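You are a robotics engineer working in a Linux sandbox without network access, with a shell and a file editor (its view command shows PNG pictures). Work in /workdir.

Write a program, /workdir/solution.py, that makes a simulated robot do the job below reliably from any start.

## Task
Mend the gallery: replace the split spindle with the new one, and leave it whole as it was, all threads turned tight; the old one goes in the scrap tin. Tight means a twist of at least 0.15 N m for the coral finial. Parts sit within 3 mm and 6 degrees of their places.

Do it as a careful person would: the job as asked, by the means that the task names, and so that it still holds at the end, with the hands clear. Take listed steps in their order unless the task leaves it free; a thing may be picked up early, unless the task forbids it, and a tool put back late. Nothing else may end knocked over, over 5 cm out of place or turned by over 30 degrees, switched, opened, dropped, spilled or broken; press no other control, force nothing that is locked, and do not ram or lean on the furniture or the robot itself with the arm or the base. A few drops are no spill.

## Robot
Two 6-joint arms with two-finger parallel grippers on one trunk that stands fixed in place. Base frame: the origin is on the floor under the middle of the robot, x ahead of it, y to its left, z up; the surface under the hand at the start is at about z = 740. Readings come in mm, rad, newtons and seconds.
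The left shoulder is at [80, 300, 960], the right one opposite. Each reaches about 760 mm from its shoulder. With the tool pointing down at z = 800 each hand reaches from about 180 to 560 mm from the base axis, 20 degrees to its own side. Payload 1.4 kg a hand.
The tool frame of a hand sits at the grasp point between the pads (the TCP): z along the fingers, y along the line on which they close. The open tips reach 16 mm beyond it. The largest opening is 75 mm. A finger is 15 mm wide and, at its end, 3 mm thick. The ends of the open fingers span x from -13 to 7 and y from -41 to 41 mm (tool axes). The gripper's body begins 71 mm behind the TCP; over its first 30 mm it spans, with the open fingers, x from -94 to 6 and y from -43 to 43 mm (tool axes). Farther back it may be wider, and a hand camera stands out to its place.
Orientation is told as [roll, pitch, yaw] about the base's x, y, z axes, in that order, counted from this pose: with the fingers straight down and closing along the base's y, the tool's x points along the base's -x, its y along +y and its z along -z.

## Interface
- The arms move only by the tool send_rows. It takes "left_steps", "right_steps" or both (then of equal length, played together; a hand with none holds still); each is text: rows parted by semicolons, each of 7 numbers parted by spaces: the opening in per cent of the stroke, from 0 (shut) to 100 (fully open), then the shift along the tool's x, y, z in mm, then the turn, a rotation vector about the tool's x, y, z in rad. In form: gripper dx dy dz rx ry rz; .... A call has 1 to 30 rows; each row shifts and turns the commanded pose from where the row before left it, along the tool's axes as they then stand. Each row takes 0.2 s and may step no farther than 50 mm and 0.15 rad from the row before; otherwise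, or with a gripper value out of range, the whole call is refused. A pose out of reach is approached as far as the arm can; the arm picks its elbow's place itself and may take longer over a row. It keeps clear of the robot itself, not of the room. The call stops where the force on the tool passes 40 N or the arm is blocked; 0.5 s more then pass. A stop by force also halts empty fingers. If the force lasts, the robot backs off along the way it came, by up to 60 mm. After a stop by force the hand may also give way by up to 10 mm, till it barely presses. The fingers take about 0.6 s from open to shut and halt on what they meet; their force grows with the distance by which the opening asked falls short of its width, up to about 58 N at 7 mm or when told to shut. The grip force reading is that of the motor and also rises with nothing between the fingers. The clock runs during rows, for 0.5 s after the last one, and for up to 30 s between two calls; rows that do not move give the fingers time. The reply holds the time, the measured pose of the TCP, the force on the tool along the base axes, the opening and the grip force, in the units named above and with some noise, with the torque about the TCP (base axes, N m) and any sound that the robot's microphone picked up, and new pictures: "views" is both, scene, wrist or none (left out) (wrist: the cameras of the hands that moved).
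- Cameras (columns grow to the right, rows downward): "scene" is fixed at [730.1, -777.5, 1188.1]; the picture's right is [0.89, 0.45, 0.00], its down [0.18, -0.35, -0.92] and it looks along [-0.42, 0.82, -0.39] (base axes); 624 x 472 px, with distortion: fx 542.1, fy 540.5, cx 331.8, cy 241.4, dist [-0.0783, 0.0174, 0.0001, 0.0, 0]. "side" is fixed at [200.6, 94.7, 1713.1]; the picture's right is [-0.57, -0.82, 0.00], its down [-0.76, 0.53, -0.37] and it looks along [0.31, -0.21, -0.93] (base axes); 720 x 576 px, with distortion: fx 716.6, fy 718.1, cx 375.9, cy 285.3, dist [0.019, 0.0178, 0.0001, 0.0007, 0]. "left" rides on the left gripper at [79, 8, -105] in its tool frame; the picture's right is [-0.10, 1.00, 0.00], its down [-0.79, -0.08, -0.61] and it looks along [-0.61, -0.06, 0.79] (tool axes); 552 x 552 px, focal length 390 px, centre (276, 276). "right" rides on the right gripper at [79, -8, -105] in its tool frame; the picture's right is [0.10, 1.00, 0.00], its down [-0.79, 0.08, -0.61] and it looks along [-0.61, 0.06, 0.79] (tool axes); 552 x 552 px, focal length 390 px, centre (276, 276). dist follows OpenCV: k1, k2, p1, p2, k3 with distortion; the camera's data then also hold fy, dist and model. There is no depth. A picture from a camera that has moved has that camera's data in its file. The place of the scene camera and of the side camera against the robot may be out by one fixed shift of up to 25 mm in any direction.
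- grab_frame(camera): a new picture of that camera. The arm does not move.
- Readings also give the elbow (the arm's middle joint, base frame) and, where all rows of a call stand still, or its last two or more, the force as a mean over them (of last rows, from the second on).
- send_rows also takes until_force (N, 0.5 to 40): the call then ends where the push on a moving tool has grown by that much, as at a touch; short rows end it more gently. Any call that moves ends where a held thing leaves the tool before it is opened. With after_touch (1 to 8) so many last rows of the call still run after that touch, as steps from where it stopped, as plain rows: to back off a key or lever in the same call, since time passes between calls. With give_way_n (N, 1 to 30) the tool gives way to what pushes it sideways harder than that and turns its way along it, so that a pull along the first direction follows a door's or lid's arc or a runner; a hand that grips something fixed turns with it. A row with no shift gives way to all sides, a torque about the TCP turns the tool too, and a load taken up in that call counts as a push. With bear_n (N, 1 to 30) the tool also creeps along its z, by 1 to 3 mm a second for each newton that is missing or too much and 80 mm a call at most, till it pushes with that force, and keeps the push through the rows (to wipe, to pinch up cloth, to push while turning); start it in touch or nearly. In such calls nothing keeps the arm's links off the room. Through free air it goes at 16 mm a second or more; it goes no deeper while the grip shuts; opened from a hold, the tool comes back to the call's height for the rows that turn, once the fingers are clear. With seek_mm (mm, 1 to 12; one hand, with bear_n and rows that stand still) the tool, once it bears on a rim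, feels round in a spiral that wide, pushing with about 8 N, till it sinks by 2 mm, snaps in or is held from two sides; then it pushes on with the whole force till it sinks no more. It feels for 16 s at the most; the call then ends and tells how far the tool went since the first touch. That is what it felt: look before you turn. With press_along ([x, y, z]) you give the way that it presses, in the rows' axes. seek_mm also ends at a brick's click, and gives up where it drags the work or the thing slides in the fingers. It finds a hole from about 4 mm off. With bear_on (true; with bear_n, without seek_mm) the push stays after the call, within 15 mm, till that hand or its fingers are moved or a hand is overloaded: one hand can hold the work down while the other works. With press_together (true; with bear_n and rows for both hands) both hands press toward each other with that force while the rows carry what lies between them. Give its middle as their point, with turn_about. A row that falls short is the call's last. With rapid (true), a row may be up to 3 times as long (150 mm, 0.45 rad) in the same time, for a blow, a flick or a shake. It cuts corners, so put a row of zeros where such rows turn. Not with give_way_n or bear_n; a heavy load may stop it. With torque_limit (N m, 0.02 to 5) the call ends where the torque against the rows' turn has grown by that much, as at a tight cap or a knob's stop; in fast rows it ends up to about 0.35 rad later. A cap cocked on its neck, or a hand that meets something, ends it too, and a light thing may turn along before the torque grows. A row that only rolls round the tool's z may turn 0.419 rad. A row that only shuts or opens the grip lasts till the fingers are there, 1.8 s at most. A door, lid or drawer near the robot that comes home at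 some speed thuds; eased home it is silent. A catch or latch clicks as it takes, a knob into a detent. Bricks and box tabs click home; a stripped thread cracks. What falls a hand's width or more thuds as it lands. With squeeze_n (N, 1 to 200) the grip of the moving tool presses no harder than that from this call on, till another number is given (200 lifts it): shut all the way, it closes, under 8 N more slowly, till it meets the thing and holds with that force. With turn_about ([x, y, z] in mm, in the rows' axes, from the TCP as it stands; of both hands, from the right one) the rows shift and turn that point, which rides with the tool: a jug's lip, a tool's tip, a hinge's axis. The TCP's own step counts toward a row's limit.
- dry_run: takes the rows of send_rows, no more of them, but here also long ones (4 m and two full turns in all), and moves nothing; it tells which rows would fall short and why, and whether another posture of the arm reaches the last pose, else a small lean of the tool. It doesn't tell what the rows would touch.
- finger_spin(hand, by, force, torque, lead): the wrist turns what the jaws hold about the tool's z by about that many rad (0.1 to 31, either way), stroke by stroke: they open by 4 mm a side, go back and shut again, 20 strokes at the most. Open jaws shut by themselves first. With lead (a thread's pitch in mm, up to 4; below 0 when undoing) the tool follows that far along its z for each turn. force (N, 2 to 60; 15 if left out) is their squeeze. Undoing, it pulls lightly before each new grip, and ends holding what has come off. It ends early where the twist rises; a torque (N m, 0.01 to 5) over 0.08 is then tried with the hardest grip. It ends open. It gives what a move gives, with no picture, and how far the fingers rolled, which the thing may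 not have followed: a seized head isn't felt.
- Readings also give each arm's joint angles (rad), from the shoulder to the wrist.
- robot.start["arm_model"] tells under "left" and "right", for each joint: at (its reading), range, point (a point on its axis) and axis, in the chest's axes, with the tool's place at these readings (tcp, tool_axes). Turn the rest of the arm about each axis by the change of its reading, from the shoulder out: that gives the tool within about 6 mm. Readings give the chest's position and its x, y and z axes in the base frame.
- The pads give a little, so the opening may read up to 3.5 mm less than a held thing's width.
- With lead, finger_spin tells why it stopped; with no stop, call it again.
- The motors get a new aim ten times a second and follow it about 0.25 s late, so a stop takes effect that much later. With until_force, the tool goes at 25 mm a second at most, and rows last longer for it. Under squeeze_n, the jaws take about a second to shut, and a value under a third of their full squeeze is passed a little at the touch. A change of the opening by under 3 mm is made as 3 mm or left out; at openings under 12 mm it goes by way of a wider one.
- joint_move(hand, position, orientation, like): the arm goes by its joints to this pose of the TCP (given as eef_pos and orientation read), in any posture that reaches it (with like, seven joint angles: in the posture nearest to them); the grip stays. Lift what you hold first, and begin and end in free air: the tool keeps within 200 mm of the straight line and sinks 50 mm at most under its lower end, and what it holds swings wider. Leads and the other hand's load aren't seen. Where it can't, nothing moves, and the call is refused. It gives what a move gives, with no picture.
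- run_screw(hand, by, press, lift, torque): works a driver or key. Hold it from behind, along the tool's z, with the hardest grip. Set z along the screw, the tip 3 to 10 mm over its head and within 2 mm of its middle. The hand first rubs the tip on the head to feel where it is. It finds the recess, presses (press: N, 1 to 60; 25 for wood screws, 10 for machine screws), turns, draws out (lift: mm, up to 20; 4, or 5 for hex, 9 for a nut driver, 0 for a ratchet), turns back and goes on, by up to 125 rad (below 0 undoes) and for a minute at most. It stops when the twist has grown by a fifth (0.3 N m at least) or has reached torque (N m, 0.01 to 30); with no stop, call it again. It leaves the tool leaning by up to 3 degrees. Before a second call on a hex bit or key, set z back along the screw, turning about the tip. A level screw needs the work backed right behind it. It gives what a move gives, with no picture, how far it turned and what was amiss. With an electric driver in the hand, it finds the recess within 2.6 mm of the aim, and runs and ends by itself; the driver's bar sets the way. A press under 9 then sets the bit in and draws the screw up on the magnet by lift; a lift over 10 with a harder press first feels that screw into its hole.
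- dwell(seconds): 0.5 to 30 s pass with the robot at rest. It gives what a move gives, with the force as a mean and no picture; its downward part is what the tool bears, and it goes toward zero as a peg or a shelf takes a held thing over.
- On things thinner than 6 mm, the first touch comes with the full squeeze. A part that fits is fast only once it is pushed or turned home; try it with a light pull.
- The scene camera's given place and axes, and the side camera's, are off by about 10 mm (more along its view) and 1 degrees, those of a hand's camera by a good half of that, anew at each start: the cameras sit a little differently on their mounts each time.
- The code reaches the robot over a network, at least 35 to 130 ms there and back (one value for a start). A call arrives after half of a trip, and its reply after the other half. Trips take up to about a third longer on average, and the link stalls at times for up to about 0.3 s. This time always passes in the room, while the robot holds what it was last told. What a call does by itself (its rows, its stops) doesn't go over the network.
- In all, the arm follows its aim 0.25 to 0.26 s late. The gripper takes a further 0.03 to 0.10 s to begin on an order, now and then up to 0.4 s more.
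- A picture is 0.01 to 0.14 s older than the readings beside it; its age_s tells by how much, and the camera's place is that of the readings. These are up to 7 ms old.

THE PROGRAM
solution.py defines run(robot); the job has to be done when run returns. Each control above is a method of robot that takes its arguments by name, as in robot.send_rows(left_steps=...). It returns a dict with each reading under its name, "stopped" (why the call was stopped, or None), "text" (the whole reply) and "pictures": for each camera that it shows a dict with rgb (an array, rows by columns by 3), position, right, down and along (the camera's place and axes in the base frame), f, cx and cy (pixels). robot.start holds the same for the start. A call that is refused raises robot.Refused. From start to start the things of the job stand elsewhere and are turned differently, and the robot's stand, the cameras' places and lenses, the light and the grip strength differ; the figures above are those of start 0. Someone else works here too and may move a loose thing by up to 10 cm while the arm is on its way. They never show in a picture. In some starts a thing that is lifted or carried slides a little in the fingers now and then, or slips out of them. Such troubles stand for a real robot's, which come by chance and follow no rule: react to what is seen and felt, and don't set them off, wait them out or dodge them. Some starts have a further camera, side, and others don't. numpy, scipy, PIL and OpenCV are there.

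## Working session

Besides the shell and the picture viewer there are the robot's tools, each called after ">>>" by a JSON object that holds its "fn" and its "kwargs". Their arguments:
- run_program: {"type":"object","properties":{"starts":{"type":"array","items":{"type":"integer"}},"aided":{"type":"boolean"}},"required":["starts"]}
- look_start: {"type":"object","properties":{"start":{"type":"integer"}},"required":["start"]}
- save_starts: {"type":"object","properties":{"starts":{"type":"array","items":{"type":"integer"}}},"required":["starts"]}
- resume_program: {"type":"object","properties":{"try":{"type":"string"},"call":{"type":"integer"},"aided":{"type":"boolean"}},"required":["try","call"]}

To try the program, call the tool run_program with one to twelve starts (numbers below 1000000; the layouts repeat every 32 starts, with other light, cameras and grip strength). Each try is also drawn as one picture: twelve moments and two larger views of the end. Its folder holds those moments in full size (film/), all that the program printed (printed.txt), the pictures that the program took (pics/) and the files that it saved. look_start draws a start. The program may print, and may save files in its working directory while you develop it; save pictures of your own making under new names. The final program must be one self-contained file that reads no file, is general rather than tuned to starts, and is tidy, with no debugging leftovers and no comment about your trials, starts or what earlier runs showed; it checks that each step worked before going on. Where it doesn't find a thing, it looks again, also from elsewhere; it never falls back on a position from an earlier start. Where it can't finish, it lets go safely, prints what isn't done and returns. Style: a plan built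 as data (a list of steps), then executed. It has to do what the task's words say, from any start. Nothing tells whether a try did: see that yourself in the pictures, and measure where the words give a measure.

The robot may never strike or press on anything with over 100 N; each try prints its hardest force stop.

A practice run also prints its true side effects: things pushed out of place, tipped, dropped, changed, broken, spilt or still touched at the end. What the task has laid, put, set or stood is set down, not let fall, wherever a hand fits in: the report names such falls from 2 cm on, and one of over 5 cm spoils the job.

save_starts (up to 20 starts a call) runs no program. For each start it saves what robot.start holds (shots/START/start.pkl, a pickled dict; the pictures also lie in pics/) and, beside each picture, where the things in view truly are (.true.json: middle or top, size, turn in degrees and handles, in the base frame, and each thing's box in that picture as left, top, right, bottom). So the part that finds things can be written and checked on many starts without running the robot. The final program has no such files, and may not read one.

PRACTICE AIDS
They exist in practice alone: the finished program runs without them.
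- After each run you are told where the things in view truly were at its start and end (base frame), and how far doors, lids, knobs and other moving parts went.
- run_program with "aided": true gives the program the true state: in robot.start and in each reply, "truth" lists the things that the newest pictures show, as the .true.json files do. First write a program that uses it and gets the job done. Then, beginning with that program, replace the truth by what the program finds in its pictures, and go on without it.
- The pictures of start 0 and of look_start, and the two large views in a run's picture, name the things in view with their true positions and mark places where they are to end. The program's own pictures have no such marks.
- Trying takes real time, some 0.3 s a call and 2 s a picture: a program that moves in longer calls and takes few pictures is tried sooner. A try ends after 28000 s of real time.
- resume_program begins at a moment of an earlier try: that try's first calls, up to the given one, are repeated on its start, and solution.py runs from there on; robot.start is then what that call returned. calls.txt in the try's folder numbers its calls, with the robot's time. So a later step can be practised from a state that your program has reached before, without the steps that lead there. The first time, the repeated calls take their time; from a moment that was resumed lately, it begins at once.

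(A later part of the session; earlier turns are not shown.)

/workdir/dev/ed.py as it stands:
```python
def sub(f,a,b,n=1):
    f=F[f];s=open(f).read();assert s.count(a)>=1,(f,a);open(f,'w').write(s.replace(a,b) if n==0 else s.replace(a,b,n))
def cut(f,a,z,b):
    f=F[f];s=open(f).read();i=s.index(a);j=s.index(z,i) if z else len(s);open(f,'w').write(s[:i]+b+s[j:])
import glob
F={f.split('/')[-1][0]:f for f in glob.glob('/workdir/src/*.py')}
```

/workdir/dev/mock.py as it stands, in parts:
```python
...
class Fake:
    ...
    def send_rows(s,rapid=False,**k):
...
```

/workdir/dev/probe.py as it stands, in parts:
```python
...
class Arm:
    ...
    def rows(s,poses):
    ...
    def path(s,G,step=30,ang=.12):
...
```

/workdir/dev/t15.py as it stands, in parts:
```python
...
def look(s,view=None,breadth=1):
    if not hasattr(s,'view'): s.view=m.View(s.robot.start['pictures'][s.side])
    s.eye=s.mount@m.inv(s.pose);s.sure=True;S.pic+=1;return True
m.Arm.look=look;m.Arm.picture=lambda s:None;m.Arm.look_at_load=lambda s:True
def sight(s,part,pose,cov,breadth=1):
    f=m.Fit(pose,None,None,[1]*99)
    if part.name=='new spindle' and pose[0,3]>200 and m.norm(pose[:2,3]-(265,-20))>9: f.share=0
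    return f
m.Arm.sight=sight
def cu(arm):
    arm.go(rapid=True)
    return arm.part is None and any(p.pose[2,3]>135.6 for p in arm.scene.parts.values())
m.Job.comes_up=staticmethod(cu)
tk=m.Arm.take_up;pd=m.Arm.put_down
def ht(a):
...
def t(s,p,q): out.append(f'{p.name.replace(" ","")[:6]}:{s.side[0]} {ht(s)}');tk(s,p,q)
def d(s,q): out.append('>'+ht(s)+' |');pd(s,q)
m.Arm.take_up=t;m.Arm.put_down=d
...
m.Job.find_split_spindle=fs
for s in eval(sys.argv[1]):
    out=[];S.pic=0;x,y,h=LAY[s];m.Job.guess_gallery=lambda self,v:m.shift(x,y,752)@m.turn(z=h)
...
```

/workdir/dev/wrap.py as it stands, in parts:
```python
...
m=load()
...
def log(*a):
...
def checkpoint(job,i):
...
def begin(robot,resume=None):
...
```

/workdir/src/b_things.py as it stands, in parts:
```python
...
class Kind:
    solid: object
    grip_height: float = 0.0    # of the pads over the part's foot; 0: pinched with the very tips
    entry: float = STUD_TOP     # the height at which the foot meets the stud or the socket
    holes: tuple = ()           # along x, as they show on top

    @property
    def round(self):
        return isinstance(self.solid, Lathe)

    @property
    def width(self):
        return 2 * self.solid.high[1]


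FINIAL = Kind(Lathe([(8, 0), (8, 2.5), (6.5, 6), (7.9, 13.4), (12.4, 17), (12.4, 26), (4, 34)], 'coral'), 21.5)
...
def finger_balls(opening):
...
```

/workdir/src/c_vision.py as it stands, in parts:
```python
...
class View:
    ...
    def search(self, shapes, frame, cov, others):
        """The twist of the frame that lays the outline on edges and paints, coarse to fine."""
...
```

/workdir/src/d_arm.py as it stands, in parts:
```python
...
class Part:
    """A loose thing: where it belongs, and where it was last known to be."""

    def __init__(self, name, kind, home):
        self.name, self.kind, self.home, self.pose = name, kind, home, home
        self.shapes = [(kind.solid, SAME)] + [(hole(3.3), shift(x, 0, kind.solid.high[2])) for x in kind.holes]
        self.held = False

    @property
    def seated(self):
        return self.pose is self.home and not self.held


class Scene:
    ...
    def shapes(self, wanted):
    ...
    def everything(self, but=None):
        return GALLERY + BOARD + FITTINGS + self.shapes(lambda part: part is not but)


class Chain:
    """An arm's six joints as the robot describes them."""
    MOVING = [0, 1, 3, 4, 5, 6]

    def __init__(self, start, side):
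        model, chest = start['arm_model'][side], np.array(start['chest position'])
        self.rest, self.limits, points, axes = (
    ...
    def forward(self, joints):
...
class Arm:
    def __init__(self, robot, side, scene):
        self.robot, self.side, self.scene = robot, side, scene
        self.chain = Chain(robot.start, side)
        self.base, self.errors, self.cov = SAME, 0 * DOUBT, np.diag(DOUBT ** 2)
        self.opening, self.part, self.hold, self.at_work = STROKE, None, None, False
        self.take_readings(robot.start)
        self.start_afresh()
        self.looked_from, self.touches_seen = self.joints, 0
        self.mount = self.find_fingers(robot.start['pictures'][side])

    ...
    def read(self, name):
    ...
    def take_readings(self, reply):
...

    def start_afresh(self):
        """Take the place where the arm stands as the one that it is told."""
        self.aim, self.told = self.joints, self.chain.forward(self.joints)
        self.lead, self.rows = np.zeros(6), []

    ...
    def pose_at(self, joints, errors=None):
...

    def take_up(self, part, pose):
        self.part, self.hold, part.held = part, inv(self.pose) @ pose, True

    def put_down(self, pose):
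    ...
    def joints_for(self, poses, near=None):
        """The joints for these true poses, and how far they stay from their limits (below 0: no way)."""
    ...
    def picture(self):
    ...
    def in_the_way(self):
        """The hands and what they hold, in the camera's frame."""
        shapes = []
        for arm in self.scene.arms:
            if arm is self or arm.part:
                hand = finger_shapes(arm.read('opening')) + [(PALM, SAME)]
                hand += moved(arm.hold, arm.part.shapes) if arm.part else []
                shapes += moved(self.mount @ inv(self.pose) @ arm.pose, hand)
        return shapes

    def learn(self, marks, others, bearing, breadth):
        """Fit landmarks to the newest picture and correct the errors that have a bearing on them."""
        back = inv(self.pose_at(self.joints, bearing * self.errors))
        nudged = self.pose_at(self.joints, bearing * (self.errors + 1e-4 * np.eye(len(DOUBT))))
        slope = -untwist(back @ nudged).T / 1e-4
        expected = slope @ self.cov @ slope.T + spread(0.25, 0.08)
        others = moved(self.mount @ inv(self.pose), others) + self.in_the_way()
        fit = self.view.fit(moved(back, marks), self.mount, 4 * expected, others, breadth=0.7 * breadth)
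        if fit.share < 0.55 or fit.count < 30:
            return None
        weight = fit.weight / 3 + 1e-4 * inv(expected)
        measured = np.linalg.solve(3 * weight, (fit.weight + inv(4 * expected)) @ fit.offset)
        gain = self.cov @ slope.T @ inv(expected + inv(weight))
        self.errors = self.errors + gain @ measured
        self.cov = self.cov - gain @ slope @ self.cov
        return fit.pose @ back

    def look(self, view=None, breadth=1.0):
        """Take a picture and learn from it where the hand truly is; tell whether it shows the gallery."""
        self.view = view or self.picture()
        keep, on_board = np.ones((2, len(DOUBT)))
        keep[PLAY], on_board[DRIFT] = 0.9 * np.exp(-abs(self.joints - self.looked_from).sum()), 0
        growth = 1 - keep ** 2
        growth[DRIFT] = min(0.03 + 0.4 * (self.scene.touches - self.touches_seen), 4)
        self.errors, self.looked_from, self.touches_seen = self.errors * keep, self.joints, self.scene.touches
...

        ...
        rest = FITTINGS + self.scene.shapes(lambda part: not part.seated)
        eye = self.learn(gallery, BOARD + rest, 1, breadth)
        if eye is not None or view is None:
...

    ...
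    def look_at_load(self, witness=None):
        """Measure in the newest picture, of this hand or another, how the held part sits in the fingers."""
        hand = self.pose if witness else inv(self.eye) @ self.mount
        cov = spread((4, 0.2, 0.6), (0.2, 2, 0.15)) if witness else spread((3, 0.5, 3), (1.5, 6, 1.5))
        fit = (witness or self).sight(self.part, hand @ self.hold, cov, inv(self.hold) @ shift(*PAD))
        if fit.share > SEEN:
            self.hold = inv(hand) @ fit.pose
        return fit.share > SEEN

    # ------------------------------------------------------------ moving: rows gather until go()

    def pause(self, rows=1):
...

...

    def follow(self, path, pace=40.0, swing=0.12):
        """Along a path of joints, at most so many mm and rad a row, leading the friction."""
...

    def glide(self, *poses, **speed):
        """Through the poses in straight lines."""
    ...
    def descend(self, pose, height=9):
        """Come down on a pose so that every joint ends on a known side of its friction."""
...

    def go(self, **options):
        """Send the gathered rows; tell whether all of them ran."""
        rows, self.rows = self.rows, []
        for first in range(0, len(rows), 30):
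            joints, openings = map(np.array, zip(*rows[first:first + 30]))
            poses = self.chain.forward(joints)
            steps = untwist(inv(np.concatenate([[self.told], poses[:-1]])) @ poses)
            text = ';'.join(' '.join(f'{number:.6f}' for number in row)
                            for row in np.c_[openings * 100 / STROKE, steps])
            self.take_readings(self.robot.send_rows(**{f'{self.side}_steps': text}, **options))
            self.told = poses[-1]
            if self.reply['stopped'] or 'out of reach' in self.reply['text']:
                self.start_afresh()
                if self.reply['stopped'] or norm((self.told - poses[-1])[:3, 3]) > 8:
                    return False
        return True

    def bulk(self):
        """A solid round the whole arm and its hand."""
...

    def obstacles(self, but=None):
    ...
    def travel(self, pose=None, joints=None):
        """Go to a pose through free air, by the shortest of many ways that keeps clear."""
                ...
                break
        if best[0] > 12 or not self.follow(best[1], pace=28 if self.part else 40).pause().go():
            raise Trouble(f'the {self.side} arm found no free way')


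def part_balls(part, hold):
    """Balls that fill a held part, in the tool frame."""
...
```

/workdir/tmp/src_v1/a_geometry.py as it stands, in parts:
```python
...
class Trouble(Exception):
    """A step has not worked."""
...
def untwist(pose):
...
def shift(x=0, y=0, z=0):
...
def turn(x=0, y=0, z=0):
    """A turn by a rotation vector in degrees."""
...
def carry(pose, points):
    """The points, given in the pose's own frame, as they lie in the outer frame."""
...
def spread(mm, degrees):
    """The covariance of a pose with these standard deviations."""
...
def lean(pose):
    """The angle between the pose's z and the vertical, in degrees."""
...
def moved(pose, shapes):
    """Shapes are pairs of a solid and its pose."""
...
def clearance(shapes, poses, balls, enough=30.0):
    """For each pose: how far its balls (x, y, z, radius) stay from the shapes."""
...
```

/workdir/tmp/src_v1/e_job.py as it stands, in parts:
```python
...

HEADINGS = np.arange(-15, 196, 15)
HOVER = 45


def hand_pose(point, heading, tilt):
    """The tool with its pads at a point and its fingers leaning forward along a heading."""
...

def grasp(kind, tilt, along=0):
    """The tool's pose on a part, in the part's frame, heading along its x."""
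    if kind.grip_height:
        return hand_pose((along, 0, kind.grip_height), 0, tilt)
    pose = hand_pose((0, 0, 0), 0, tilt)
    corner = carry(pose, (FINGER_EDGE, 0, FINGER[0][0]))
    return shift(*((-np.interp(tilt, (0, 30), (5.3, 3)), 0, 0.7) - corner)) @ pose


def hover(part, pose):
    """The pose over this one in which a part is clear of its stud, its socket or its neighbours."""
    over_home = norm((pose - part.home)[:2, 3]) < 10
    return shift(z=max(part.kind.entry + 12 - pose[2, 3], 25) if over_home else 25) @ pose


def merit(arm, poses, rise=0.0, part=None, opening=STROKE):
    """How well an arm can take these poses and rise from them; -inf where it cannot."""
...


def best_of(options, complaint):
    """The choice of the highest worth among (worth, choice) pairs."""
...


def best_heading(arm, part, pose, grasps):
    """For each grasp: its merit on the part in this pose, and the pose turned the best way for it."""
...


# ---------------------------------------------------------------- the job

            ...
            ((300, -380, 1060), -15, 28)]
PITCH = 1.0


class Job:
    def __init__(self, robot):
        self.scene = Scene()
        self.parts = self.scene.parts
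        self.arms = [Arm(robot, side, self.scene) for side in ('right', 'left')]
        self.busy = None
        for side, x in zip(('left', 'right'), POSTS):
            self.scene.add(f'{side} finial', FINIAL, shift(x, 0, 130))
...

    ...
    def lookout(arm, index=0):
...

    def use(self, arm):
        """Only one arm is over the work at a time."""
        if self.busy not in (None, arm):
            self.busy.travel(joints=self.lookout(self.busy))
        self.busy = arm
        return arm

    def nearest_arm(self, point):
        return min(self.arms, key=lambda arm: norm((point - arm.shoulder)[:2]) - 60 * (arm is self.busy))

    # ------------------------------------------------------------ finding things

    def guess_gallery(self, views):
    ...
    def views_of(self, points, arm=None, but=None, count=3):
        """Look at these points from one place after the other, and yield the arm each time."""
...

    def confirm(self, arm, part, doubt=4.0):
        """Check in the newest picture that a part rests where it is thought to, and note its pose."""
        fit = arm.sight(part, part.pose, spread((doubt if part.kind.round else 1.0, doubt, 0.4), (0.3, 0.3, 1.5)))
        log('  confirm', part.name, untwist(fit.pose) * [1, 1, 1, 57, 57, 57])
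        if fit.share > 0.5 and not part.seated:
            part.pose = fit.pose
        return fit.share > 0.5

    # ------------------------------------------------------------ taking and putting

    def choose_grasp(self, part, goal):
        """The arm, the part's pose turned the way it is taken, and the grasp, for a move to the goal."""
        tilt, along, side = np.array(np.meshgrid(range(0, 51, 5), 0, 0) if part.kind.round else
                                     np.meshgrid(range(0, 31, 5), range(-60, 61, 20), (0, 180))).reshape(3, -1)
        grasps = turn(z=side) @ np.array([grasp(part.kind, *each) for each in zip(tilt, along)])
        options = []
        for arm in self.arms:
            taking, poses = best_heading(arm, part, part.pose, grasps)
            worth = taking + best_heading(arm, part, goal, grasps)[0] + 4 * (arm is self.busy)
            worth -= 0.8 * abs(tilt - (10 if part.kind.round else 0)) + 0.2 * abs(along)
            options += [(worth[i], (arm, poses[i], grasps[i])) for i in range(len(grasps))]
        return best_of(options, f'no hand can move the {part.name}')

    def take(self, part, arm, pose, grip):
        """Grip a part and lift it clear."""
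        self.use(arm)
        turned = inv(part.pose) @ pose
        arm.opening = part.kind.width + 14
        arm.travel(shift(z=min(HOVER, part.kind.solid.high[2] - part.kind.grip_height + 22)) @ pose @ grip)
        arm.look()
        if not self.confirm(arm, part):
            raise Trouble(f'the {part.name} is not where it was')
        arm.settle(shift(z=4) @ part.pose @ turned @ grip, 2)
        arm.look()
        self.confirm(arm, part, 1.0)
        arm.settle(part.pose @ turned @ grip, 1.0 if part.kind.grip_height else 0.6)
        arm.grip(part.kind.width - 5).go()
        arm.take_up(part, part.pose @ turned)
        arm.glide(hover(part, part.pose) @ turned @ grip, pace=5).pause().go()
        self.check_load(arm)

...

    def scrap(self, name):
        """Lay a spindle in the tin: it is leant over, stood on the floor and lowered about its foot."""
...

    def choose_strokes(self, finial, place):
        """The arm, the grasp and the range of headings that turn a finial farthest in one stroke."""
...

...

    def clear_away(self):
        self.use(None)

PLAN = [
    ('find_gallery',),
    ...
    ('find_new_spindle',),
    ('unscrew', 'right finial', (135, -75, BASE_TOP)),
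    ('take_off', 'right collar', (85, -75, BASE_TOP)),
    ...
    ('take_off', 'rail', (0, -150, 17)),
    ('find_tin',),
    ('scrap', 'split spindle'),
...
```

```bash
cd /workdir/dev && python3 - <<'E'
from ed import *
sub('d','''            return None
        weight = fit''','''            return False
        weight = fit''')
sub('d','        return fit.pose @ back\n','        return True\n')
cut('d','        eye = self.learn(gallery','    def sight','''        seen = self.learn(gallery, BOARD + rest, 1, breadth)
        if seen or view is None:
            self.learn(BOARD, gallery + rest, on_board, 1.0)
        return seen

''')
sub('d','''    @property
    def load(self)''','''    @property
    def eye(self):
        """The gallery's frame in that of the camera."""
        return self.mount @ inv(self.pose)

    @property
    def load(self)''')
sub('d','moved(self.mount @ inv(self.pose) @ arm.pose, hand)','moved(self.eye @ arm.pose, hand)')
sub('d','moved(self.mount @ inv(self.pose), others)','moved(self.eye, others)')
cut('d','        hand = self.pose if witness','    # ------------------------------------------------------------ moving','''        cov = spread((4, 0.2, 0.6), (0.2, 2, 0.15)) if witness else spread((3, 0.5, 3), (1.5, 6, 1.5))
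        fit = (witness or self).sight(self.part, self.load, cov, inv(self.hold) @ shift(*PAD))
        if fit.share > SEEN:
            self.hold = inv(self.pose) @ fit.pose
        return fit.share > SEEN

''')
sub('d','''    def start_afresh(self):
        """Take the place where the arm stands as the one that it is told."""
        self.aim, self.told = self.joints, self.chain.forward(self.joints)
''','''    def start_afresh(self, joints):
        """Drop the gathered rows, and go on from the joints that the arm is now told."""
        self.aim, self.told = joints, self.chain.forward(joints)
''')
sub('d','        self.start_afresh()\n        self.looked','        self.start_afresh(self.joints)\n        self.looked')
cut('d','    def go(self','    def bulk','''    def go(self, **options):
        """Send the gathered rows."""
        rows, self.rows = self.rows, []
        for first in range(0, len(rows), 30):
            joints, openings = map(np.array, zip(*rows[first:first + 30]))
            poses = self.chain.forward(joints)
            steps = untwist(inv(np.concatenate([[self.told], poses[:-1]])) @ poses)
            text = ';'.join(' '.join(f'{number:.6f}' for number in row)
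                            for row in np.c_[openings * 100 / STROKE, steps])
            self.take_readings(self.robot.send_rows(**{f'{self.side}_steps': text}, **options))
            self.told = poses[-1]
            if self.reply['stopped'] or 'out of reach' in self.reply['text']:
                self.start_afresh(self.joints)
                if self.reply['stopped'] or norm((self.told - poses[-1])[:3, 3]) > 8:
                    raise Trouble(self.reply['stopped'] or f'the {self.side} arm fell short')

''')
sub('d','''        if best[0] > 12 or not self.follow(best[1], pace=28 if self.part else 40).pause().go():
            raise Trouble(f'the {self.side} arm found no free way')
''','''        if best[0] > 12:
            raise Trouble(f'the {self.side} arm found no free way')
        self.follow(best[1], pace=30 if self.part else 42).pause().go()
''')
sub('d','''    def take_up(self''','''    def grips(self, part):
        return abs(self.read('opening') - part.kind.width + 1.2) < 2.2 and self.read('gripper_force') > 4

    def take_up(self''')
sub('d','''        self.held = False

    @property''','''        self.held, self.lost, self.berth = False, False, None

    @property''')
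sub('d','"""A loose thing: where it belongs, and where it was last known to be."""','"""A loose thing: its home, the berth where it waits, and where it was last known to be."""')

cut('e','def grasp(','def merit','''def grasp(kind, tilt, along=0):
    """The tool's pose on a part, in the part's frame, heading along its x."""
    if kind.grip_height:
        return hand_pose((along, 0, kind.grip_height), 0, tilt)
    pose = hand_pose((0, 0, 0), 0, tilt)
    corner = carry(pose, (FINGER_EDGE, 0, FINGER[0][0]))
    return shift(*((-np.interp(tilt, (0, 15, 30, 45), (5.3, 4.4, 2, 0)), 0, 0.3) - corner)) @ pose


def hover(part, pose):
    """The pose over this one in which a part is clear of its stud, its socket or its neighbours."""
    over_home = norm((pose - part.home)[:2, 3]) < 10
    return shift(z=max(part.kind.entry + 14 - pose[2, 3], 25) if over_home else 25) @ pose


''')
sub('e','HOVER = 45\n','')
sub('b','''    @property
    def width(self):
        return 2 * self.solid.high[1]
''','''    @property
    def width(self):
        return 2 * self.solid.high[1]

    @property
    def headroom(self):
        """How far the open fingers rise to be clear of the part."""
        return self.solid.high[2] - self.grip_height + 22
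''')
cut('e','        self.scene = Scene()','        for side, x in','''        self.scene = Scene()
        self.parts, self.arms = self.scene.parts, self.scene.arms
        self.arms += [Arm(robot, side, self.scene) for side in ('right', 'left')]
''')
cut('e','    def use(self','    # ------------------------------------------------------------ finding','''    def use(self, arm):
        """An arm comes to the work; the other makes way, unless it holds something."""
        for other in self.arms:
            if other is not arm and other.at_work and not other.part:
                other.travel(joints=self.lookout(other))
            other.at_work = other is arm or other.part is not None
        return arm

    def nearest_arm(self, point):
        return min(self.arms, key=lambda arm: norm((point - arm.shoulder)[:2]) - 60 * arm.at_work)

''')
cut('e','    def confirm(self','    def scrap(self','''    def confirm(self, arm, part, doubt=4.0):
        """Check in a new picture that a part rests where it is thought to, and note its pose."""
        arm.look()
        fit = arm.sight(part, part.pose, spread((doubt if part.kind.round else 1.0, doubt, 0.4), (0.3, 0.3, 1.5)))
        log('  confirm', part.name, untwist(fit.pose) * [1, 1, 1, 57, 57, 57])
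        if fit.share < SEEN:
            part.lost = True
            raise Trouble(f'the {part.name} is not where it should be')
        if not part.seated:
            part.pose = fit.pose

    def locate(self, part):
        """Find a part anew, from farther off."""
        solid, part.lost = part.kind.solid, True
        for arm in self.views_of(carry(part.pose, [solid.low, solid.high]), but=part):
            fit = arm.sight(part, part.pose, spread((5, 5, 0.5), (0.3, 0.3, 2)))
            log('  locate', part.name, untwist(fit.pose) * [1, 1, 1, 57, 57, 57])
            if fit.share > 0.5:
                at_home = norm((fit.pose - part.home)[:3, 3]) < 1.5
                part.pose, part.lost = part.home if at_home else fit.pose, False
                return
        raise Trouble(f'the {part.name} is not to be seen')

    # ------------------------------------------------------------ taking and putting

    def choose_grasp(self, part, goal):
        """The arm, the part's pose turned the way it is taken, and the grasp, for a move to the goal."""
        tilt, along, side = np.array(np.meshgrid(range(0, 51, 5), 0, 0) if part.kind.round else
                                     np.meshgrid(range(0, 31, 5), range(-60, 61, 20), (0, 180))).reshape(3, -1)
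        grasps = turn(z=side) @ np.array([grasp(part.kind, *each) for each in zip(tilt, along)])
        options = []
        for arm in self.arms:
            taking, poses = best_heading(arm, part, part.pose, grasps)
            worth = taking + best_heading(arm, part, goal, grasps)[0] + 4 * arm.at_work
            worth -= 0.8 * abs(tilt - (10 if part.kind.round else 0)) + 0.2 * abs(along)
            options += [(worth[i], (arm, poses[i], grasps[i])) for i in range(len(grasps))]
        return best_of(options, f'no hand can move the {part.name}')

    def take(self, part, arm, pose, grip):
        """Grip a part and lift it clear."""
        self.use(arm).opening = part.kind.width + 14
        grip, allowance = inv(part.pose) @ pose @ grip, np.zeros(3)
        arm.travel(shift(z=part.kind.headroom) @ part.pose @ grip)
        self.confirm(arm, part)
        for _ in range(4):
            arm.descend(shift(*allowance) @ part.pose @ grip).go()
            self.confirm(arm, part, 1.0)
            miss = (arm.pose - part.pose @ grip)[:3, 3]
            if (abs(miss) < (1.3, 1.3, 1.6 if part.kind.grip_height else 0.9)).all():
                break
            allowance -= (0.3, 0.3, 0.6) * miss.clip(-3, 3)
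        arm.grip(part.kind.width - 6).go(squeeze_n=200)
        if not arm.grips(part):
            part.lost = True
            raise Trouble(f'the fingers have missed the {part.name}')
        arm.take_up(part, part.pose)
        arm.glide(hover(part, part.pose) @ grip, pace=5).pause().go()
        self.check_load(arm)
        return arm

    def check_load(self, arm, witness=None):
        """Where the held part is, by a new picture."""
        arm.look()
        if not arm.grips(arm.part) or not arm.look_at_load():
            raise Trouble(f'the {arm.part.name} does not sit in the fingers')
        if witness:
            log('  own', untwist(arm.load) * [1, 1, 1, 57, 57, 57])
            witness.look()
            arm.look_at_load(witness)
        log('  load', arm.part.name, untwist(arm.load) * [1, 1, 1, 57, 57, 57], 'lean', lean(arm.load).round(1))
        return arm.load

    def bring(self, arm, pose):
        """Carry the held part over a pose, and tell that pose turned the way in which it is put."""
        worth, poses = best_heading(self.use(arm), arm.part, pose, [inv(arm.hold)], 0.5)
        pose = best_of(zip(worth, poses), f'the hand cannot put the {arm.part.name} there')
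        arm.travel(hover(arm.part, pose) @ inv(arm.hold))
        return pose

    def let_go(self, arm, pose):
        """Open the fingers round a part that rests in this pose, rise, and see that it stays."""
        part, here = arm.part, arm.pose
        arm.glide(here).pause().grip(part.kind.width + 12)
        arm.put_down(pose)
        arm.glide(shift(z=part.kind.headroom) @ here, pace=10).pause().go()
        self.confirm(arm, part, 2.0)

    def set_down(self, arm):
        """Put the held part in its berth."""
        pose = self.bring(arm, arm.part.berth)
        self.check_load(arm)
        arm.descend(shift(z=-3) @ pose @ inv(arm.hold), 12).go()
        self.let_go(arm, shift(*(arm.load - pose)[:2, 3]) @ pose)

    def enter(self, arm, pose, rim, witness=None):
        """Start the held part on a stud or in a socket, dabbing round the place till it sinks past the rim."""
        pose, allowance = shift(z=rim - 7 - pose[2, 3]) @ pose, np.zeros(2)
        for dab in DABS:
            self.check_load(arm, witness)
            arm.descend(shift(*dab + allowance) @ pose @ inv(arm.hold), 15).go()
            log('  dab', dab, arm.load[:3, 3])
            if arm.load[2, 3] < rim - 3 and self.check_load(arm, witness)[2, 3] < rim - 2.5:
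                return
            allowance -= 0.3 * ((arm.load - pose)[:2, 3] - dab).clip(-2, 2)
            arm.glide(shift(z=15) @ pose @ inv(arm.hold), pace=5).pause().go()
        raise Trouble(f'the {arm.part.name} will not go in')

    def press_home(self, arm, pose, witness=None):
        """Press the held part down to a pose, and work it to and fro if it catches."""
        ends = [(x, 0, 0) for x in arm.part.kind.holes or [0]]
        for size in (0, 3, 5, 7):
            aim = shift(z=-4) @ pose @ inv(arm.hold)
            arm.glide(aim, pace=3)
            for angle in np.linspace(0, 6 * np.pi, 25) if size else []:
                radius = size * min(1, 1.6 * np.sin(angle / 6))
                arm.glide(shift(radius * np.cos(angle), radius * np.sin(angle)) @ aim)
            arm.pause().go()
            lack = carry(self.check_load(arm, witness), ends)[:, 2].max() - pose[2, 3]
            log('  press', size, 'lack', lack)
            if lack < 1.5:
                return
        raise Trouble(f'the {arm.part.name} will not go down')

    # ------------------------------------------------------------ the steps for plain parts

    def take_off(self, name, berth):
        part = self.parts[name]
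        part.berth = shift(*berth)
        self.set_down(self.take(part, *self.choose_grasp(part, part.berth)))

    def put_on(self, name):
        """Put a part in its home. The ends of a long one are watched by the other hand's camera."""
        part, witness = self.parts[name], None
        if not part.kind.round:
            self.locate(part)
        arm = self.take(part, *self.choose_grasp(part, part.home))
        pose = self.bring(arm, part.home)
        if not part.kind.round:
            other, sign = (self.arms[1], -1) if arm is self.arms[0] else (self.arms[0], 1)
            witness = next(self.views_of([(sign * x, -15, z) for x in (90, 165) for z in (100, 165)], other))
        self.enter(arm, pose, part.kind.entry, witness)
        self.press_home(arm, pose, witness)
        self.let_go(arm, part.home)

''')
sub('e','PITCH = 1.0\n','''PITCH = 1.0
DABS = np.array([(0, 0)] * 2 + [(radius * np.cos(angle), radius * np.sin(angle))
                                for radius, angle in zip(np.linspace(1.2, 3.2, 10), 2.4 * np.arange(10))])
''')
cut('e','def merit','def best_of','''def merit(arm, poses, rise=0.0, part=None, opening=STROKE, caution=1.0):
    """How well an arm can take these poses and rise from them; -inf where it cannot."""
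    joints, margin = arm.joints_for(np.array([poses, shift(z=rise) @ poses]))
    margin = margin.min(0)
    room = clearance(arm.obstacles(), poses, HAND_BALLS)
    fingers = clearance(arm.obstacles(but=part), shift(z=2) @ poses, finger_balls(opening + 6 * caution))
    worth = 60 * np.minimum(margin, 0.4) + np.minimum(room, 15) - 3 * abs(joints[0, ..., 5])
    return np.where((margin > 0.09 * caution) & (room > 14 * caution - 7) & (fingers > 0), worth, -np.inf)


''')
cut('e','def best_heading','# ---------------------------------------------------------------- the job','''def best_heading(arm, part, pose, grasps, caution=1.0):
    """For each grasp: its merit on the part in this pose, and the pose turned the best way for it."""
    poses = pose @ turn(z=np.arange(0, 360, 15) if part.kind.round else [0])
    worth = merit(arm, poses @ np.array(grasps)[:, None], (hover(part, pose) - pose)[2, 3],
                  part, part.kind.width + 14, caution)
    return worth.max(1), poses[worth.argmax(1)]


class Turning:
    """A hand that turns a finial on its stud, stroke by stroke, between two headings."""

    def __init__(self, arms, finial, elsewhere):
        """Choose the arm and the grasp that are quickest and also serve for the finial's other place."""
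        tilts, options = np.arange(0, 51, 5), []
        grasps = np.array([grasp(FINIAL, tilt) for tilt in tilts])
        for arm in arms:
            away = finial.home[:3, 3] - arm.shoulder
            headings = np.degrees(np.arctan2(away[1], away[0])) + np.arange(-102, 103, 6)
            worth = merit(arm, finial.home @ turn(z=headings) @ grasps[:, None], 26, finial, 40)
            for grip, row, there in zip(grasps, worth, best_heading(arm, finial, elsewhere, grasps)[0]):
                degrees_a_row = np.degrees(min(SWING, WRIST_PACE / norm(carry(grip, WRIST_POINT)[:2])))
                for first, after in np.flatnonzero(np.diff(np.r_[0, row > 12, 0])).reshape(-1, 2):
                    low, high = headings[first], headings[after - 1]
                    rows_a_turn = 360 * (2 / degrees_a_row + 18 / (high - low + 1))
                    options.append((row[first:after].mean() + there - rows_a_turn, (arm, grip, low, high)))
        self.finial = finial
        self.arm, self.grip, self.low, self.high = best_of(options, f'no hand can turn the {finial.name}')
        self.turns_a_stroke = (self.high - self.low) / 360
        self.allowance = np.zeros(3)
        log('  turning', self.arm.side, lean(self.grip @ DOWN), self.low, self.high)

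    @property
    def height(self):
        """How far the finial stands over its seat."""
        return (self.finial.pose - self.finial.home)[2, 3]

    def swing(self, heading, rise=0.0):
        """Turn the hand about the stud to a heading."""
        hand, middle = self.arm.pose_at(self.arm.aim) @ inv(self.grip), (self.low + self.high) / 2
        now = (np.degrees(np.arctan2(hand[1, 0], hand[0, 0])) - middle + 180) % 360 + middle - 180
        poses = shift(z=np.linspace(0, rise, 16)) @ self.finial.pose @ turn(z=np.linspace(now, heading, 16))
        self.finial.pose = shift(z=rise) @ self.finial.pose
        return self.arm.glide(*poses @ self.grip, pace=WRIST_PACE, swing=SWING).pause()

    def reach(self, heading):
        """Swing the open fingers to a heading, and see how high the finial stands."""
        arm, finial = self.arm, self.finial
        arm.grip(FINIAL.width + 14)
        self.swing(heading).go(rapid=True)
        for _ in range(3):
            arm.look()
            fit = arm.sight(finial, finial.pose, spread((0.4, 0.4, 2), 2 if self.height > 4 else 0.3))
            if fit.share < SEEN:
                finial.lost = True
                raise Trouble(f'the {finial.name} is not on its stud')
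            finial.pose = shift(z=max(0, (fit.pose - finial.home)[2, 3])) @ finial.home
            aim = finial.pose @ turn(z=heading) @ self.grip
            log('  height', (fit.pose - finial.home)[:3, 3], 'lean', lean(fit.pose), 'miss', (arm.pose - aim)[:3, 3], 'drift', arm.errors[DRIFT][[0, 1, 5]] * [1, 1, 57])
            if (abs(arm.pose - aim)[:3, 3] < (1.5, 1.5, 3)).all():
                break
            arm.descend(aim).go()

    def comes_up(self):
        """Pull lightly on the finial, and tell whether it rises."""
        arm, here = self.arm, self.arm.pose
        arm.glide(shift(z=7) @ here, pace=4).pause().go()
        log('  rise', (arm.pose - here)[2, 3])
        if (arm.pose - here)[2, 3] > 3.2:
            return True
        arm.glide(here).pause()
        return False


''')
sub('e','PITCH = 1.0\nDABS','DABS')
sub('e','HEADINGS = np.arange(-15, 196, 15)\n','''HEADINGS = np.arange(-15, 196, 15)
PITCH, THREAD = 1.0, 5.5        # of the finials' threads: the mm a turn, and how far they are engaged
SWING, WRIST_PACE = 0.36, 18    # of a stroke, in rad and mm a row
''')
cut('e','    def choose_strokes','    def clear_away','''    def come_to(self, turning, heading):
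        """Bring the open fingers round a finial that stands on its stud."""
        arm, aim = self.use(turning.arm), turning.finial.pose @ turn(z=heading) @ turning.grip
        arm.opening = FINIAL.width + 14
        arm.travel(shift(z=26) @ aim)
        self.confirm(arm, turning.finial, 1.0)
        arm.descend(aim)

    def unscrew(self, name, berth):
        finial = self.parts[name]
        finial.berth = shift(*berth)
        turning = Turning(self.arms, finial, finial.berth)
        arm = turning.arm
        self.come_to(turning, turning.low)
        for turned in np.arange(0, 10, turning.turns_a_stroke):
            turning.reach(turning.low)
            arm.grip(FINIAL.width - 6)
            turning.swing(turning.high, PITCH * turning.turns_a_stroke).go(rapid=True)
            if max(turning.height, PITCH * turned) > THREAD - 0.5 and turning.comes_up():
                break
        else:
            raise Trouble(f'the {name} does not come off')
        arm.take_up(finial, arm.pose @ inv(turning.grip))
        arm.glide(hover(finial, finial.home) @ turn(z=turning.high) @ turning.grip, pace=6).pause().go()
        self.check_load(arm)
        self.set_down(arm)

    def screw_on(self, name):
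        finial = self.parts[name]
        turning = Turning(self.arms, finial, finial.pose)
        arm = turning.arm
        self.take(finial, arm, best_heading(arm, finial, finial.pose, [turning.grip])[1][0], turning.grip)
        self.enter(arm, self.bring(arm, finial.home), STUD_TOP)
        arm.glide(arm.pose).pause()
        arm.put_down(shift(z=THREAD) @ finial.home)
        return turning

''')
E
cat > exp1.py <<'E'
import sys,re
sys.path.insert(0,'/workdir/dev')
from wrap import *
@guard
def run(robot):
    n=int(re.search(r'start(\d+)',os.getcwd()).group(1))
    m.WRIST_PACE={100:12,132:30}.get(n,18)
    i,job=begin(robot)
    steps(job,0,1)
    job.unscrew(*m.PLAN[3][1:])
    T=job.screw_on('right finial');arm=T.arm;W=m.FINIAL.width
    def stroke(sq):
        T.reach(T.high);h=T.height
        arm.grip(0)
        T.swing(T.low,-min(h,T.turns_a_stroke)).go(rapid=True,squeeze_n=sq)
        return h
    for t in np.arange(0,9,T.turns_a_stroke):
        if stroke(8)<.3 and t>5.5: break
    checkpoint(job,0)
    def creep(sign,limit,step,cnt):
        h=(T.low+T.high)/2
        T.reach(h);arm.grip(0).go(squeeze_n=45)
        for k in range(cnt):
            h-=sign*step
            T.swing(h).go()
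            if abs(arm.read('ft_torque')[2])>limit: break
    if n%2:
        for sq in (8,12,16,24,32,45): stroke(sq)
        creep(-1,2,1,14)
    else:
        creep(1,.3,1,25)
        creep(-1,2,1,14)
        creep(1,1.2,2,30)
    T.reach(T.low)
E
cd ..; sed -i 's/^m.Arm.look=look.*/m.Arm.look=look;m.Arm.picture=lambda s:None;m.Arm.look_at_load=lambda s,w=None:True;m.Arm.grips=lambda s,p:True/; s/s.eye=s.mount@m.inv(s.pose);s.sure=True;//' dev/t15.py
python3 - <<'E'
s=open('/workdir/dev/t15.py').read()
i=s.index('def cu(arm)');j=s.index('tk=m.Arm')
s=s[:i]+'m.Turning.comes_up=lambda s:s.height>5.6\n'+s[j:]
s=s.replace("for s in eval","m.log=lambda *a: a[0]=='  turning' and out.append('T%s %.0f %.0f..%.0f'%(a[1][0],*a[2:]))\nfor s in eval")
open('/workdir/dev/t15.py','w').write(s)
E
export OMP_NUM_THREADS=1; python3 dev/t15.py "[0,3,4]" 99 & python3 dev/t15.py "[1,8,7]" 99; wait
```

```text
Traceback (most recent call last):
  File "/workdir/dev/t15.py", line 26, in <module>
    for a,*dd in m.PLAN: getattr(j,a)(*dd)
                         ~~~~~~~~~~~~^^^^^
  File "/workdir/src/e_job.py", line 471, in clear_away
    self.use(None)
    ~~~~~~~~^^^^^^
  File "/workdir/src/e_job.py", line 151, in use
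    other.travel(joints=self.lookout(other))
    ~~~~~~~~~~~~^^^^^^^^^^^^^^^^^^^^^^^^^^^^
  File "/workdir/src/d_arm.py", line 333, in travel
    self.follow(best[1], pace=30 if self.part else 42).pause().go()
    ~~~~~~~~~~~~~~~~~~~~~~~~~~~~~~~~~~~~~~~~~~~~~~~~~~~~~~~~~~~~~^^
  File "/workdir/src/d_arm.py", line 288, in go
    self.take_readings(self.robot.send_rows(**{f'{self.side}_steps': text}, **options))
                       ~~~~~~~~~~~~~~~~~~~~^^^^^^^^^^^^^^^^^^^^^^^^^^^^^^^^^^^^^^^^^^^
  File "/workdir/dev/mock.py", line 21, in send_rows
    assert len(R)<=30 and m.norm(R[:,1:4],axis=1).max()<=50*f and m.norm(R[:,4:],axis=1).max()<=.15*f and 0<=R[:,0].min() and R[:,0].max()<=100,R
           ^^^^^^^^^^^^^^^^^^^^^^^^^^^^^^^^^^^^^^^^^^^^^^^^^^^^^^^^^^^^^^^^^^^^^^^^^^^^^^^^^^^^^^^^^^^^^^^^^^^^^^^^^^^^^^^^^^^^^^^^^^^^^^^^^^^^
AssertionError: [[ 25.07   2.69  -1.05   3.71  -0.     0.01  -0.  ]
 [ 25.07  -0.    -0.     0.     0.     0.     0.  ]
 [ 25.07 -19.72   1.99 -46.56  -0.02  -0.07  -0.03]
 [ 25.07 -11.35   0.35 -38.8   -0.02  -0.05  -0.04]
 [ 25.07  17.32 -20.12 -30.47  -0.03   0.01  -0.09]
 [ 25.07  17.13 -14.39 -32.91  -0.03  -0.01  -0.09]
 [ 25.07  19.4   -7.41 -32.78  -0.03  -0.02  -0.1 ]
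 [ 25.07  19.76   0.16 -31.99  -0.02  -0.03  -0.1 ]
 [ 25.07  18.01   7.8  -30.45  -0.02  -0.04  -0.1 ]
 [ 25.07  14.09  14.81 -28.08  -0.01  -0.04  -0.11]
 [ 25.07   8.01  19.78 -24.15   0.01  -0.05  -0.11]
 [ 25.07   9.37  11.24   1.08  -0.04   0.     0.  ]
 [ 25.07  17.31   3.84  18.05  -0.09   0.05   0.1 ]
 [ 25.07  13.45   4.29  15.48  -0.08   0.04   0.08]
 [ 25.07   0.     0.     0.    -0.     0.    -0.  ]]
Traceback (most recent call last):
  File "/workdir/dev/t15.py", line 26, in <module>
    for a,*dd in m.PLAN: getattr(j,a)(*dd)
                         ~~~~~~~~~~~~^^^^^
  File "/workdir/src/e_job.py", line 471, in clear_away
    self.use(None)
    ~~~~~~~~^^^^^^
  File "/workdir/src/e_job.py", line 151, in use
    other.travel(joints=self.lookout(other))
    ~~~~~~~~~~~~^^^^^^^^^^^^^^^^^^^^^^^^^^^^
  File "/workdir/src/d_arm.py", line 333, in travel
    self.follow(best[1], pace=30 if self.part else 42).pause().go()
    ~~~~~~~~~~~~~~~~~~~~~~~~~~~~~~~~~~~~~~~~~~~~~~~~~~~~~~~~~~~~~^^
  File "/workdir/src/d_arm.py", line 288, in go
    self.take_readings(self.robot.send_rows(**{f'{self.side}_steps': text}, **options))
                       ~~~~~~~~~~~~~~~~~~~~^^^^^^^^^^^^^^^^^^^^^^^^^^^^^^^^^^^^^^^^^^^
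  File "/workdir/dev/mock.py", line 21, in send_rows
    assert len(R)<=30 and m.norm(R[:,1:4],axis=1).max()<=50*f and m.norm(R[:,4:],axis=1).max()<=.15*f and 0<=R[:,0].min() and R[:,0].max()<=100,R
           ^^^^^^^^^^^^^^^^^^^^^^^^^^^^^^^^^^^^^^^^^^^^^^^^^^^^^^^^^^^^^^^^^^^^^^^^^^^^^^^^^^^^^^^^^^^^^^^^^^^^^^^^^^^^^^^^^^^^^^^^^^^^^^^^^^^^
AssertionError: [[ 25.07   2.75   1.15   4.09   0.     0.01   0.  ]
 [ 25.07  -0.     0.     0.     0.    -0.     0.  ]
 [ 25.07 -19.49  -1.51 -48.29   0.01  -0.07   0.03]
 [ 25.07 -13.09  -2.02 -40.27   0.01  -0.05   0.03]
 [ 25.07  15.2   28.12 -24.65   0.     0.01   0.02]
 [ 25.07  16.69  27.68 -27.09   0.    -0.     0.02]
 [ 25.07  20.16  24.   -28.16  -0.    -0.01   0.02]
 [ 25.07  22.97  19.45 -28.8   -0.    -0.01   0.02]
 [ 25.07  25.07  14.26 -29.13  -0.    -0.01   0.03]
 [ 25.07  26.28   8.57 -29.09  -0.01  -0.02   0.03]
 [ 25.07  26.47   2.52 -28.62  -0.01  -0.02   0.03]
 [ 25.07  25.46  -3.7  -27.62  -0.02  -0.02   0.03]
 [ 25.07  23.12  -9.78 -25.94  -0.03  -0.02   0.04]
 [ 25.07  19.42 -15.32 -23.45  -0.04  -0.03   0.04]
 [ 25.07  15.18 -10.86  -1.     0.02   0.01  -0.02]
 [ 25.07  17.64  -3.93  18.42   0.09   0.05  -0.1 ]
 [ 25.07  13.74  -4.35  15.82   0.08   0.04  -0.08]
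 [ 25.07   0.     0.     0.     0.    -0.    -0.  ]]
```

```bash
cd /workdir && sed -i 's/pace=30 if self.part else 42/pace=30 if self.part else 36/; s/def follow(self, path, pace=40.0/def follow(self, path, pace=36.0/' src/d_arm.py && export OMP_NUM_THREADS=1; (python3 dev/t15.py "[0,3,4]" 99 2>&1 | tail -12 | cut -c1-900) & python3 dev/t15.py "[1,8,7]" 99 2>&1 | tail -12 | cut -c1-900; wait
```

```text
0 (508, -160, -90) sim 467 pics 153 cpu 13 Tr 30 6..174 rightf:r 174/30/0.2 >90/30/0.8 | rightc:r 90/30/1.0 >90/29/0.8 | Tr 30 68..176 leftfi:r 176/30/0.3 >120/30/1.3 | leftco:r 120/25/0.6 >90/24/1.1 | cap:r -180/10/0.3 >-180/10/1.0 | rail:r -180/10/0.3 >-180/10/1.0 | splits:l 75/44/0.6 >180/-15/0.3 | newspi:r 75/10/0.8 >105/9/0.5 | rail:r -180/10/1.0 >-180/10/0.4 | cap:r -180/10/1.0 >-180/10/0.3 | leftco:r 90/24/1.1 >120/24/0.6 | Tr 30 68..176 leftfi:r 120/30/1.3 >120/29/0.7 | rightc:r 90/25/0.9 >90/24/0.9 | Tr 25 6..174 rightf:r 90/25/0.9 >90/24/0.8 |
3 (408, -10, -90) sim 482 pics 159 cpu 12 Tr 0 11..215 rightf:r -144/0/0.4 >-135/0/0.4 | rightc:r 120/30/1.0 >120/29/0.7 | Tl 0 -38..166 leftfi:l 166/-0/0.4 >-45/0/0.4 | leftco:l 60/30/1.0 >60/29/0.7 | cap:l -0/15/0.5 >-0/15/1.1 | rail:l -0/20/0.6 >-0/20/1.0 | splits:l 90/50/0.9 >90/0/0.6 | newspi:r 90/10/1.0 >120/9/0.5 | rail:r -180/15/1.0 >-180/15/0.6 | cap:r -180/15/1.0 >-180/15/0.5 | leftco:l 60/30/0.7 >60/29/1.0 | Tl 25 -38..166 leftfi:l 75/24/0.7 >60/24/0.9 | rightc:r 120/30/0.7 >120/29/1.0 | Tr 25 11..215 rightf:r 105/24/0.7 >120/24/0.9 |
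4 (437, 140, -45) sim 532 pics 173 cpu 13 Tl 30 -32..64 rightf:l 65/30/0.3 >60/30/0.8 | rightc:l 15/30/0.7 >75/29/0.8 | Tl 0 -69..135 leftfi:l 135/-0/0.4 >-45/-0/0.8 | leftco:l 30/-0/0.5 >-90/-0/0.4 | cap:l -0/10/0.6 >-0/9/1.0 | rail:l -0/10/0.6 >-0/9/1.0 | splits:l 75/45/0.8 >30/-9/0.7 | newspi:r 75/35/0.6 >90/34/0.7 | rail:l -0/10/1.0 >-0/9/0.6 | cap:l -0/10/1.0 >-0/9/0.6 | leftco:l -90/0/0.4 >30/-0/0.6 | Tl 0 -69..135 leftfi:l -45/-0/0.8 >30/-0/0.5 | rightc:l 75/30/0.8 >15/29/0.7 | Tl 30 -32..64 rightf:l 60/30/0.8 >15/29/0.6 |
1 (402, 175, -45) sim 522 pics 165 cpu 14 Tl 30 -54..90 rightf:l 90/30/0.2 >60/30/1.0 | rightc:l 15/25/0.8 >90/24/0.6 | Tl 0 -63..141 leftfi:l 141/-0/0.5 >-45/0/0.6 | leftco:l 45/-0/0.6 >-30/-1/0.8 | cap:l -0/5/0.6 >-0/4/1.0 | rail:l -0/5/0.6 >-0/4/1.0 | splits:l 75/45/0.6 >30/-9/0.7 | newspi:r 75/35/0.7 >90/34/0.6 | rail:l -0/5/1.0 >-0/4/0.6 | cap:l -0/5/1.0 >-0/4/0.6 | leftco:l -30/-0/0.8 >45/-1/0.6 | Tl 0 -63..141 leftfi:l -45/0/0.6 >45/-0/0.5 | rightc:l 90/25/0.6 >15/24/0.8 | Tl 25 -48..84 rightf:l 75/25/0.7 >15/24/0.7 |
8 (458, -110, -90) sim 479 pics 149 cpu 12 Tr 30 1..193 rightf:r -166/30/0.2 >105/30/0.6 | rightc:r 90/30/1.1 >105/29/0.7 | Tl 30 -22..134 leftfi:l 134/30/0.2 >75/29/1.1 | leftco:l 60/30/1.0 >75/29/1.2 | cap:r -180/5/0.4 >-180/5/1.0 | rail:r -180/5/0.4 >-180/5/1.0 | splits:l 90/50/0.9 >75/0/0.4 | newspi:r 75/10/0.9 >120/9/0.6 | rail:r -180/5/1.0 >-180/5/0.4 | cap:r -180/5/1.0 >-180/5/0.4 | leftco:r 90/24/1.1 >135/24/0.7 | Tl 25 -16..128 leftfi:l 90/24/1.1 >60/24/0.8 | rightc:r 90/24/0.8 >90/24/1.0 | Tr 25 1..193 rightf:r 90/25/0.7 >90/24/0.9 |
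7 (408, -110, -90) sim 468 pics 146 cpu 14 Tr 30 -4..200 rightf:r -159/30/0.1 >60/29/0.5 | rightc:r 105/30/0.9 >120/29/0.5 | Tl 30 -32..136 leftfi:l 136/30/0.2 >120/30/0.6 | leftco:l 45/30/1.1 >60/29/1.1 | cap:r -180/0/0.4 >-180/-0/0.9 | rail:r -180/0/0.4 >-180/-0/0.9 | splits:l 90/50/0.8 >75/0/0.5 | newspi:r 75/10/1.0 >120/9/0.8 | rail:r -180/-0/0.9 >-180/-0/0.5 | cap:r -180/10/0.7 >-180/10/0.6 | leftco:r 120/29/0.9 >135/29/1.0 | Tl 25 -38..142 leftfi:l 75/24/1.0 >45/24/0.8 | rightc:r 120/30/0.5 >105/29/0.9 | Tr 20 -4..200 rightf:r 90/20/0.6 >105/19/0.8 |
```

```bash
cd /workdir/dev && python3 - <<'E'
from ed import *
cut('e','def best_heading','class Turning','''def best_heading(arm, part, places, grasps, caution=1.0):
    """For each grasp: its best merit on the part in one of these places, and the part's pose for it."""
    places = np.reshape(places, (-1, 1, 4, 4))
    poses = (places @ turn(z=np.arange(0, 360, 15) if part.kind.round else [0])).reshape(-1, 4, 4)
    worth = merit(arm, poses @ np.array(grasps)[:, None], (hover(part, poses[0]) - poses[0])[2, 3],
                  part, part.kind.width + 14, caution)
    worth -= 0.04 * norm((poses - part.home)[:, :3, 3], axis=1)
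    return worth.max(1), poses[worth.argmax(1)]


''')
sub('d','self.held, self.lost, self.berth = False, False, None','self.held, self.lost, self.berths = False, False, []')
sub('d','the berth where it waits','the berths where it may wait')
sub('d','''        return GALLERY + BOARD + FITTINGS + self.shapes(lambda part: part is not but)
''','''        return GALLERY + BOARD + FITTINGS + self.shapes(lambda part: part is not but)

    def free_berths(self, part):
        """Those of a part's berths that have the most room round them."""
        berths = shift(*np.transpose(part.berths))
        others = self.shapes(lambda other: other is not part and not other.seated)
        room = clearance(others, berths, part_balls(part, SAME), 22)
        return berths[room > room.max() - 1]
''')
sub('e','arm.part.berth)','self.scene.free_berths(arm.part))')
sub('e','''    def take_off(self, name, berth):
        part = self.parts[name]
        part.berth = shift(*berth)
        self.set_down(self.take(part, *self.choose_grasp(part, part.berth)))''','''    def take_off(self, name, berths):
        part = self.parts[name]
        part.berths = berths
        self.set_down(self.take(part, *self.choose_grasp(part, self.scene.free_berths(part))))''')
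sub('e','def unscrew(self, name, berth):','def unscrew(self, name, berths):')
sub('e','''finial.berth = shift(*berth)
        turning = Turning(self.arms, finial, finial.berth)''','''finial.berths = berths
        turning = Turning(self.arms, finial, self.scene.free_berths(finial))''')
cut('e',"    ('unscrew', 'right finial'","    ('find_tin'",'''    ('unscrew', 'right finial', ASIDE),
    ('take_off', 'right collar', ASIDE),
    ('unscrew', 'left finial', ASIDE),
    ('take_off', 'left collar', ASIDE),
    ('take_off', 'cap', ON_BATTENS),
    ('take_off', 'rail', ON_CAP),
''')
sub('e','PLAN = [','''ASIDE = [(side * x, y, z) for side in (-1, 1)
         for x, y, z in ((135, -75, BASE_TOP), (85, -75, BASE_TOP), (200, -72, 0), (200, -140, 0), (265, -140, 0))]
ON_BATTENS = [(0, -150, 8)]
ON_CAP = [(0, -150, 17)]

PLAN = [''')
E
cd ..; export OMP_NUM_THREADS=1; sed -i "s/out.append('>'+ht(s)+' |')/out.append('>'+ht(s)+'@%.0f,%.0f |'%tuple(q[:2,3]))/" dev/t15.py; (python3 dev/t15.py "[0,3,4]" 10 2>&1 | tail -12 | cut -c1-900) & python3 dev/t15.py "[1,8,7]" 10 2>&1 | tail -12 | cut -c1-900; wait; cp dev/exp1.py solution.py
```

```text
1 (402, 175, -45) sim 521 pics 168 cpu 19 Tl 25 -48..84 rightf:l 84/25/0.3 >60/24/1.0@82,-75 | rightc:l 15/20/0.6 >-0/19/0.7@198,-139 | Tl 0 -63..141 leftfi:l 141/-0/0.5 >-45/0/0.6@-137,-76 | leftco:l 45/5/0.6 >-75/5/0.6@-87,-75 |
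8 (458, -110, -90) sim 450 pics 148 cpu 17 Tr 25 1..193 rightf:r -167/25/0.2 >120/25/0.8@86,-77 | rightc:r 90/10/0.6 >90/9/0.7@200,-143 | Tl 25 -16..128 leftfi:l 128/25/0.3 >60/24/1.1@-87,-76 | leftco:l 60/15/0.5 >45/14/0.9@-202,-142 |
7 (408, -110, -90) sim 446 pics 145 cpu 18 Tr 25 -4..200 rightf:r -159/25/0.2 >120/25/0.6@86,-77 | rightc:r 105/10/0.7 >30/9/0.4@200,-143 | Tl 25 -38..142 leftfi:l 142/25/0.2 >60/24/1.2@-87,-76 | leftco:l 45/10/0.5 >30/9/0.8@-202,-142 |
0 (508, -160, -90) sim 466 pics 154 cpu 20 Tr 25 6..174 rightf:r 174/25/0.2 >120/25/1.0@86,-77 | rightc:r 90/10/0.4 >75/9/0.9@200,-143 | Tr 30 68..176 leftfi:r 176/30/0.3 >120/30/1.3@-133,-76 | leftco:r 120/25/0.6 >135/24/1.3@-197,-141 |
3 (408, -10, -90) sim 433 pics 144 cpu 18 Tr 25 11..215 rightf:r -144/25/0.2 >120/25/0.8@87,-77 | rightc:r 120/10/0.6 >150/9/0.5@201,-143 | Tl 25 -38..166 leftfi:l 166/25/0.2 >60/25/0.8@-87,-77 | leftco:l 60/10/0.6 >30/9/0.6@-202,-142 |
4 (437, 140, -45) sim 531 pics 173 cpu 17 Tl 30 -32..64 rightf:l 65/30/0.3 >45/29/1.1@83,-74 | rightc:l 15/30/0.7 >-0/29/0.6@198,-139 | Tl 0 -69..135 leftfi:l 135/-0/0.4 >-45/-0/0.8@-137,-75 | leftco:l 30/-0/0.5 >-90/-0/0.4@-87,-75 |
```

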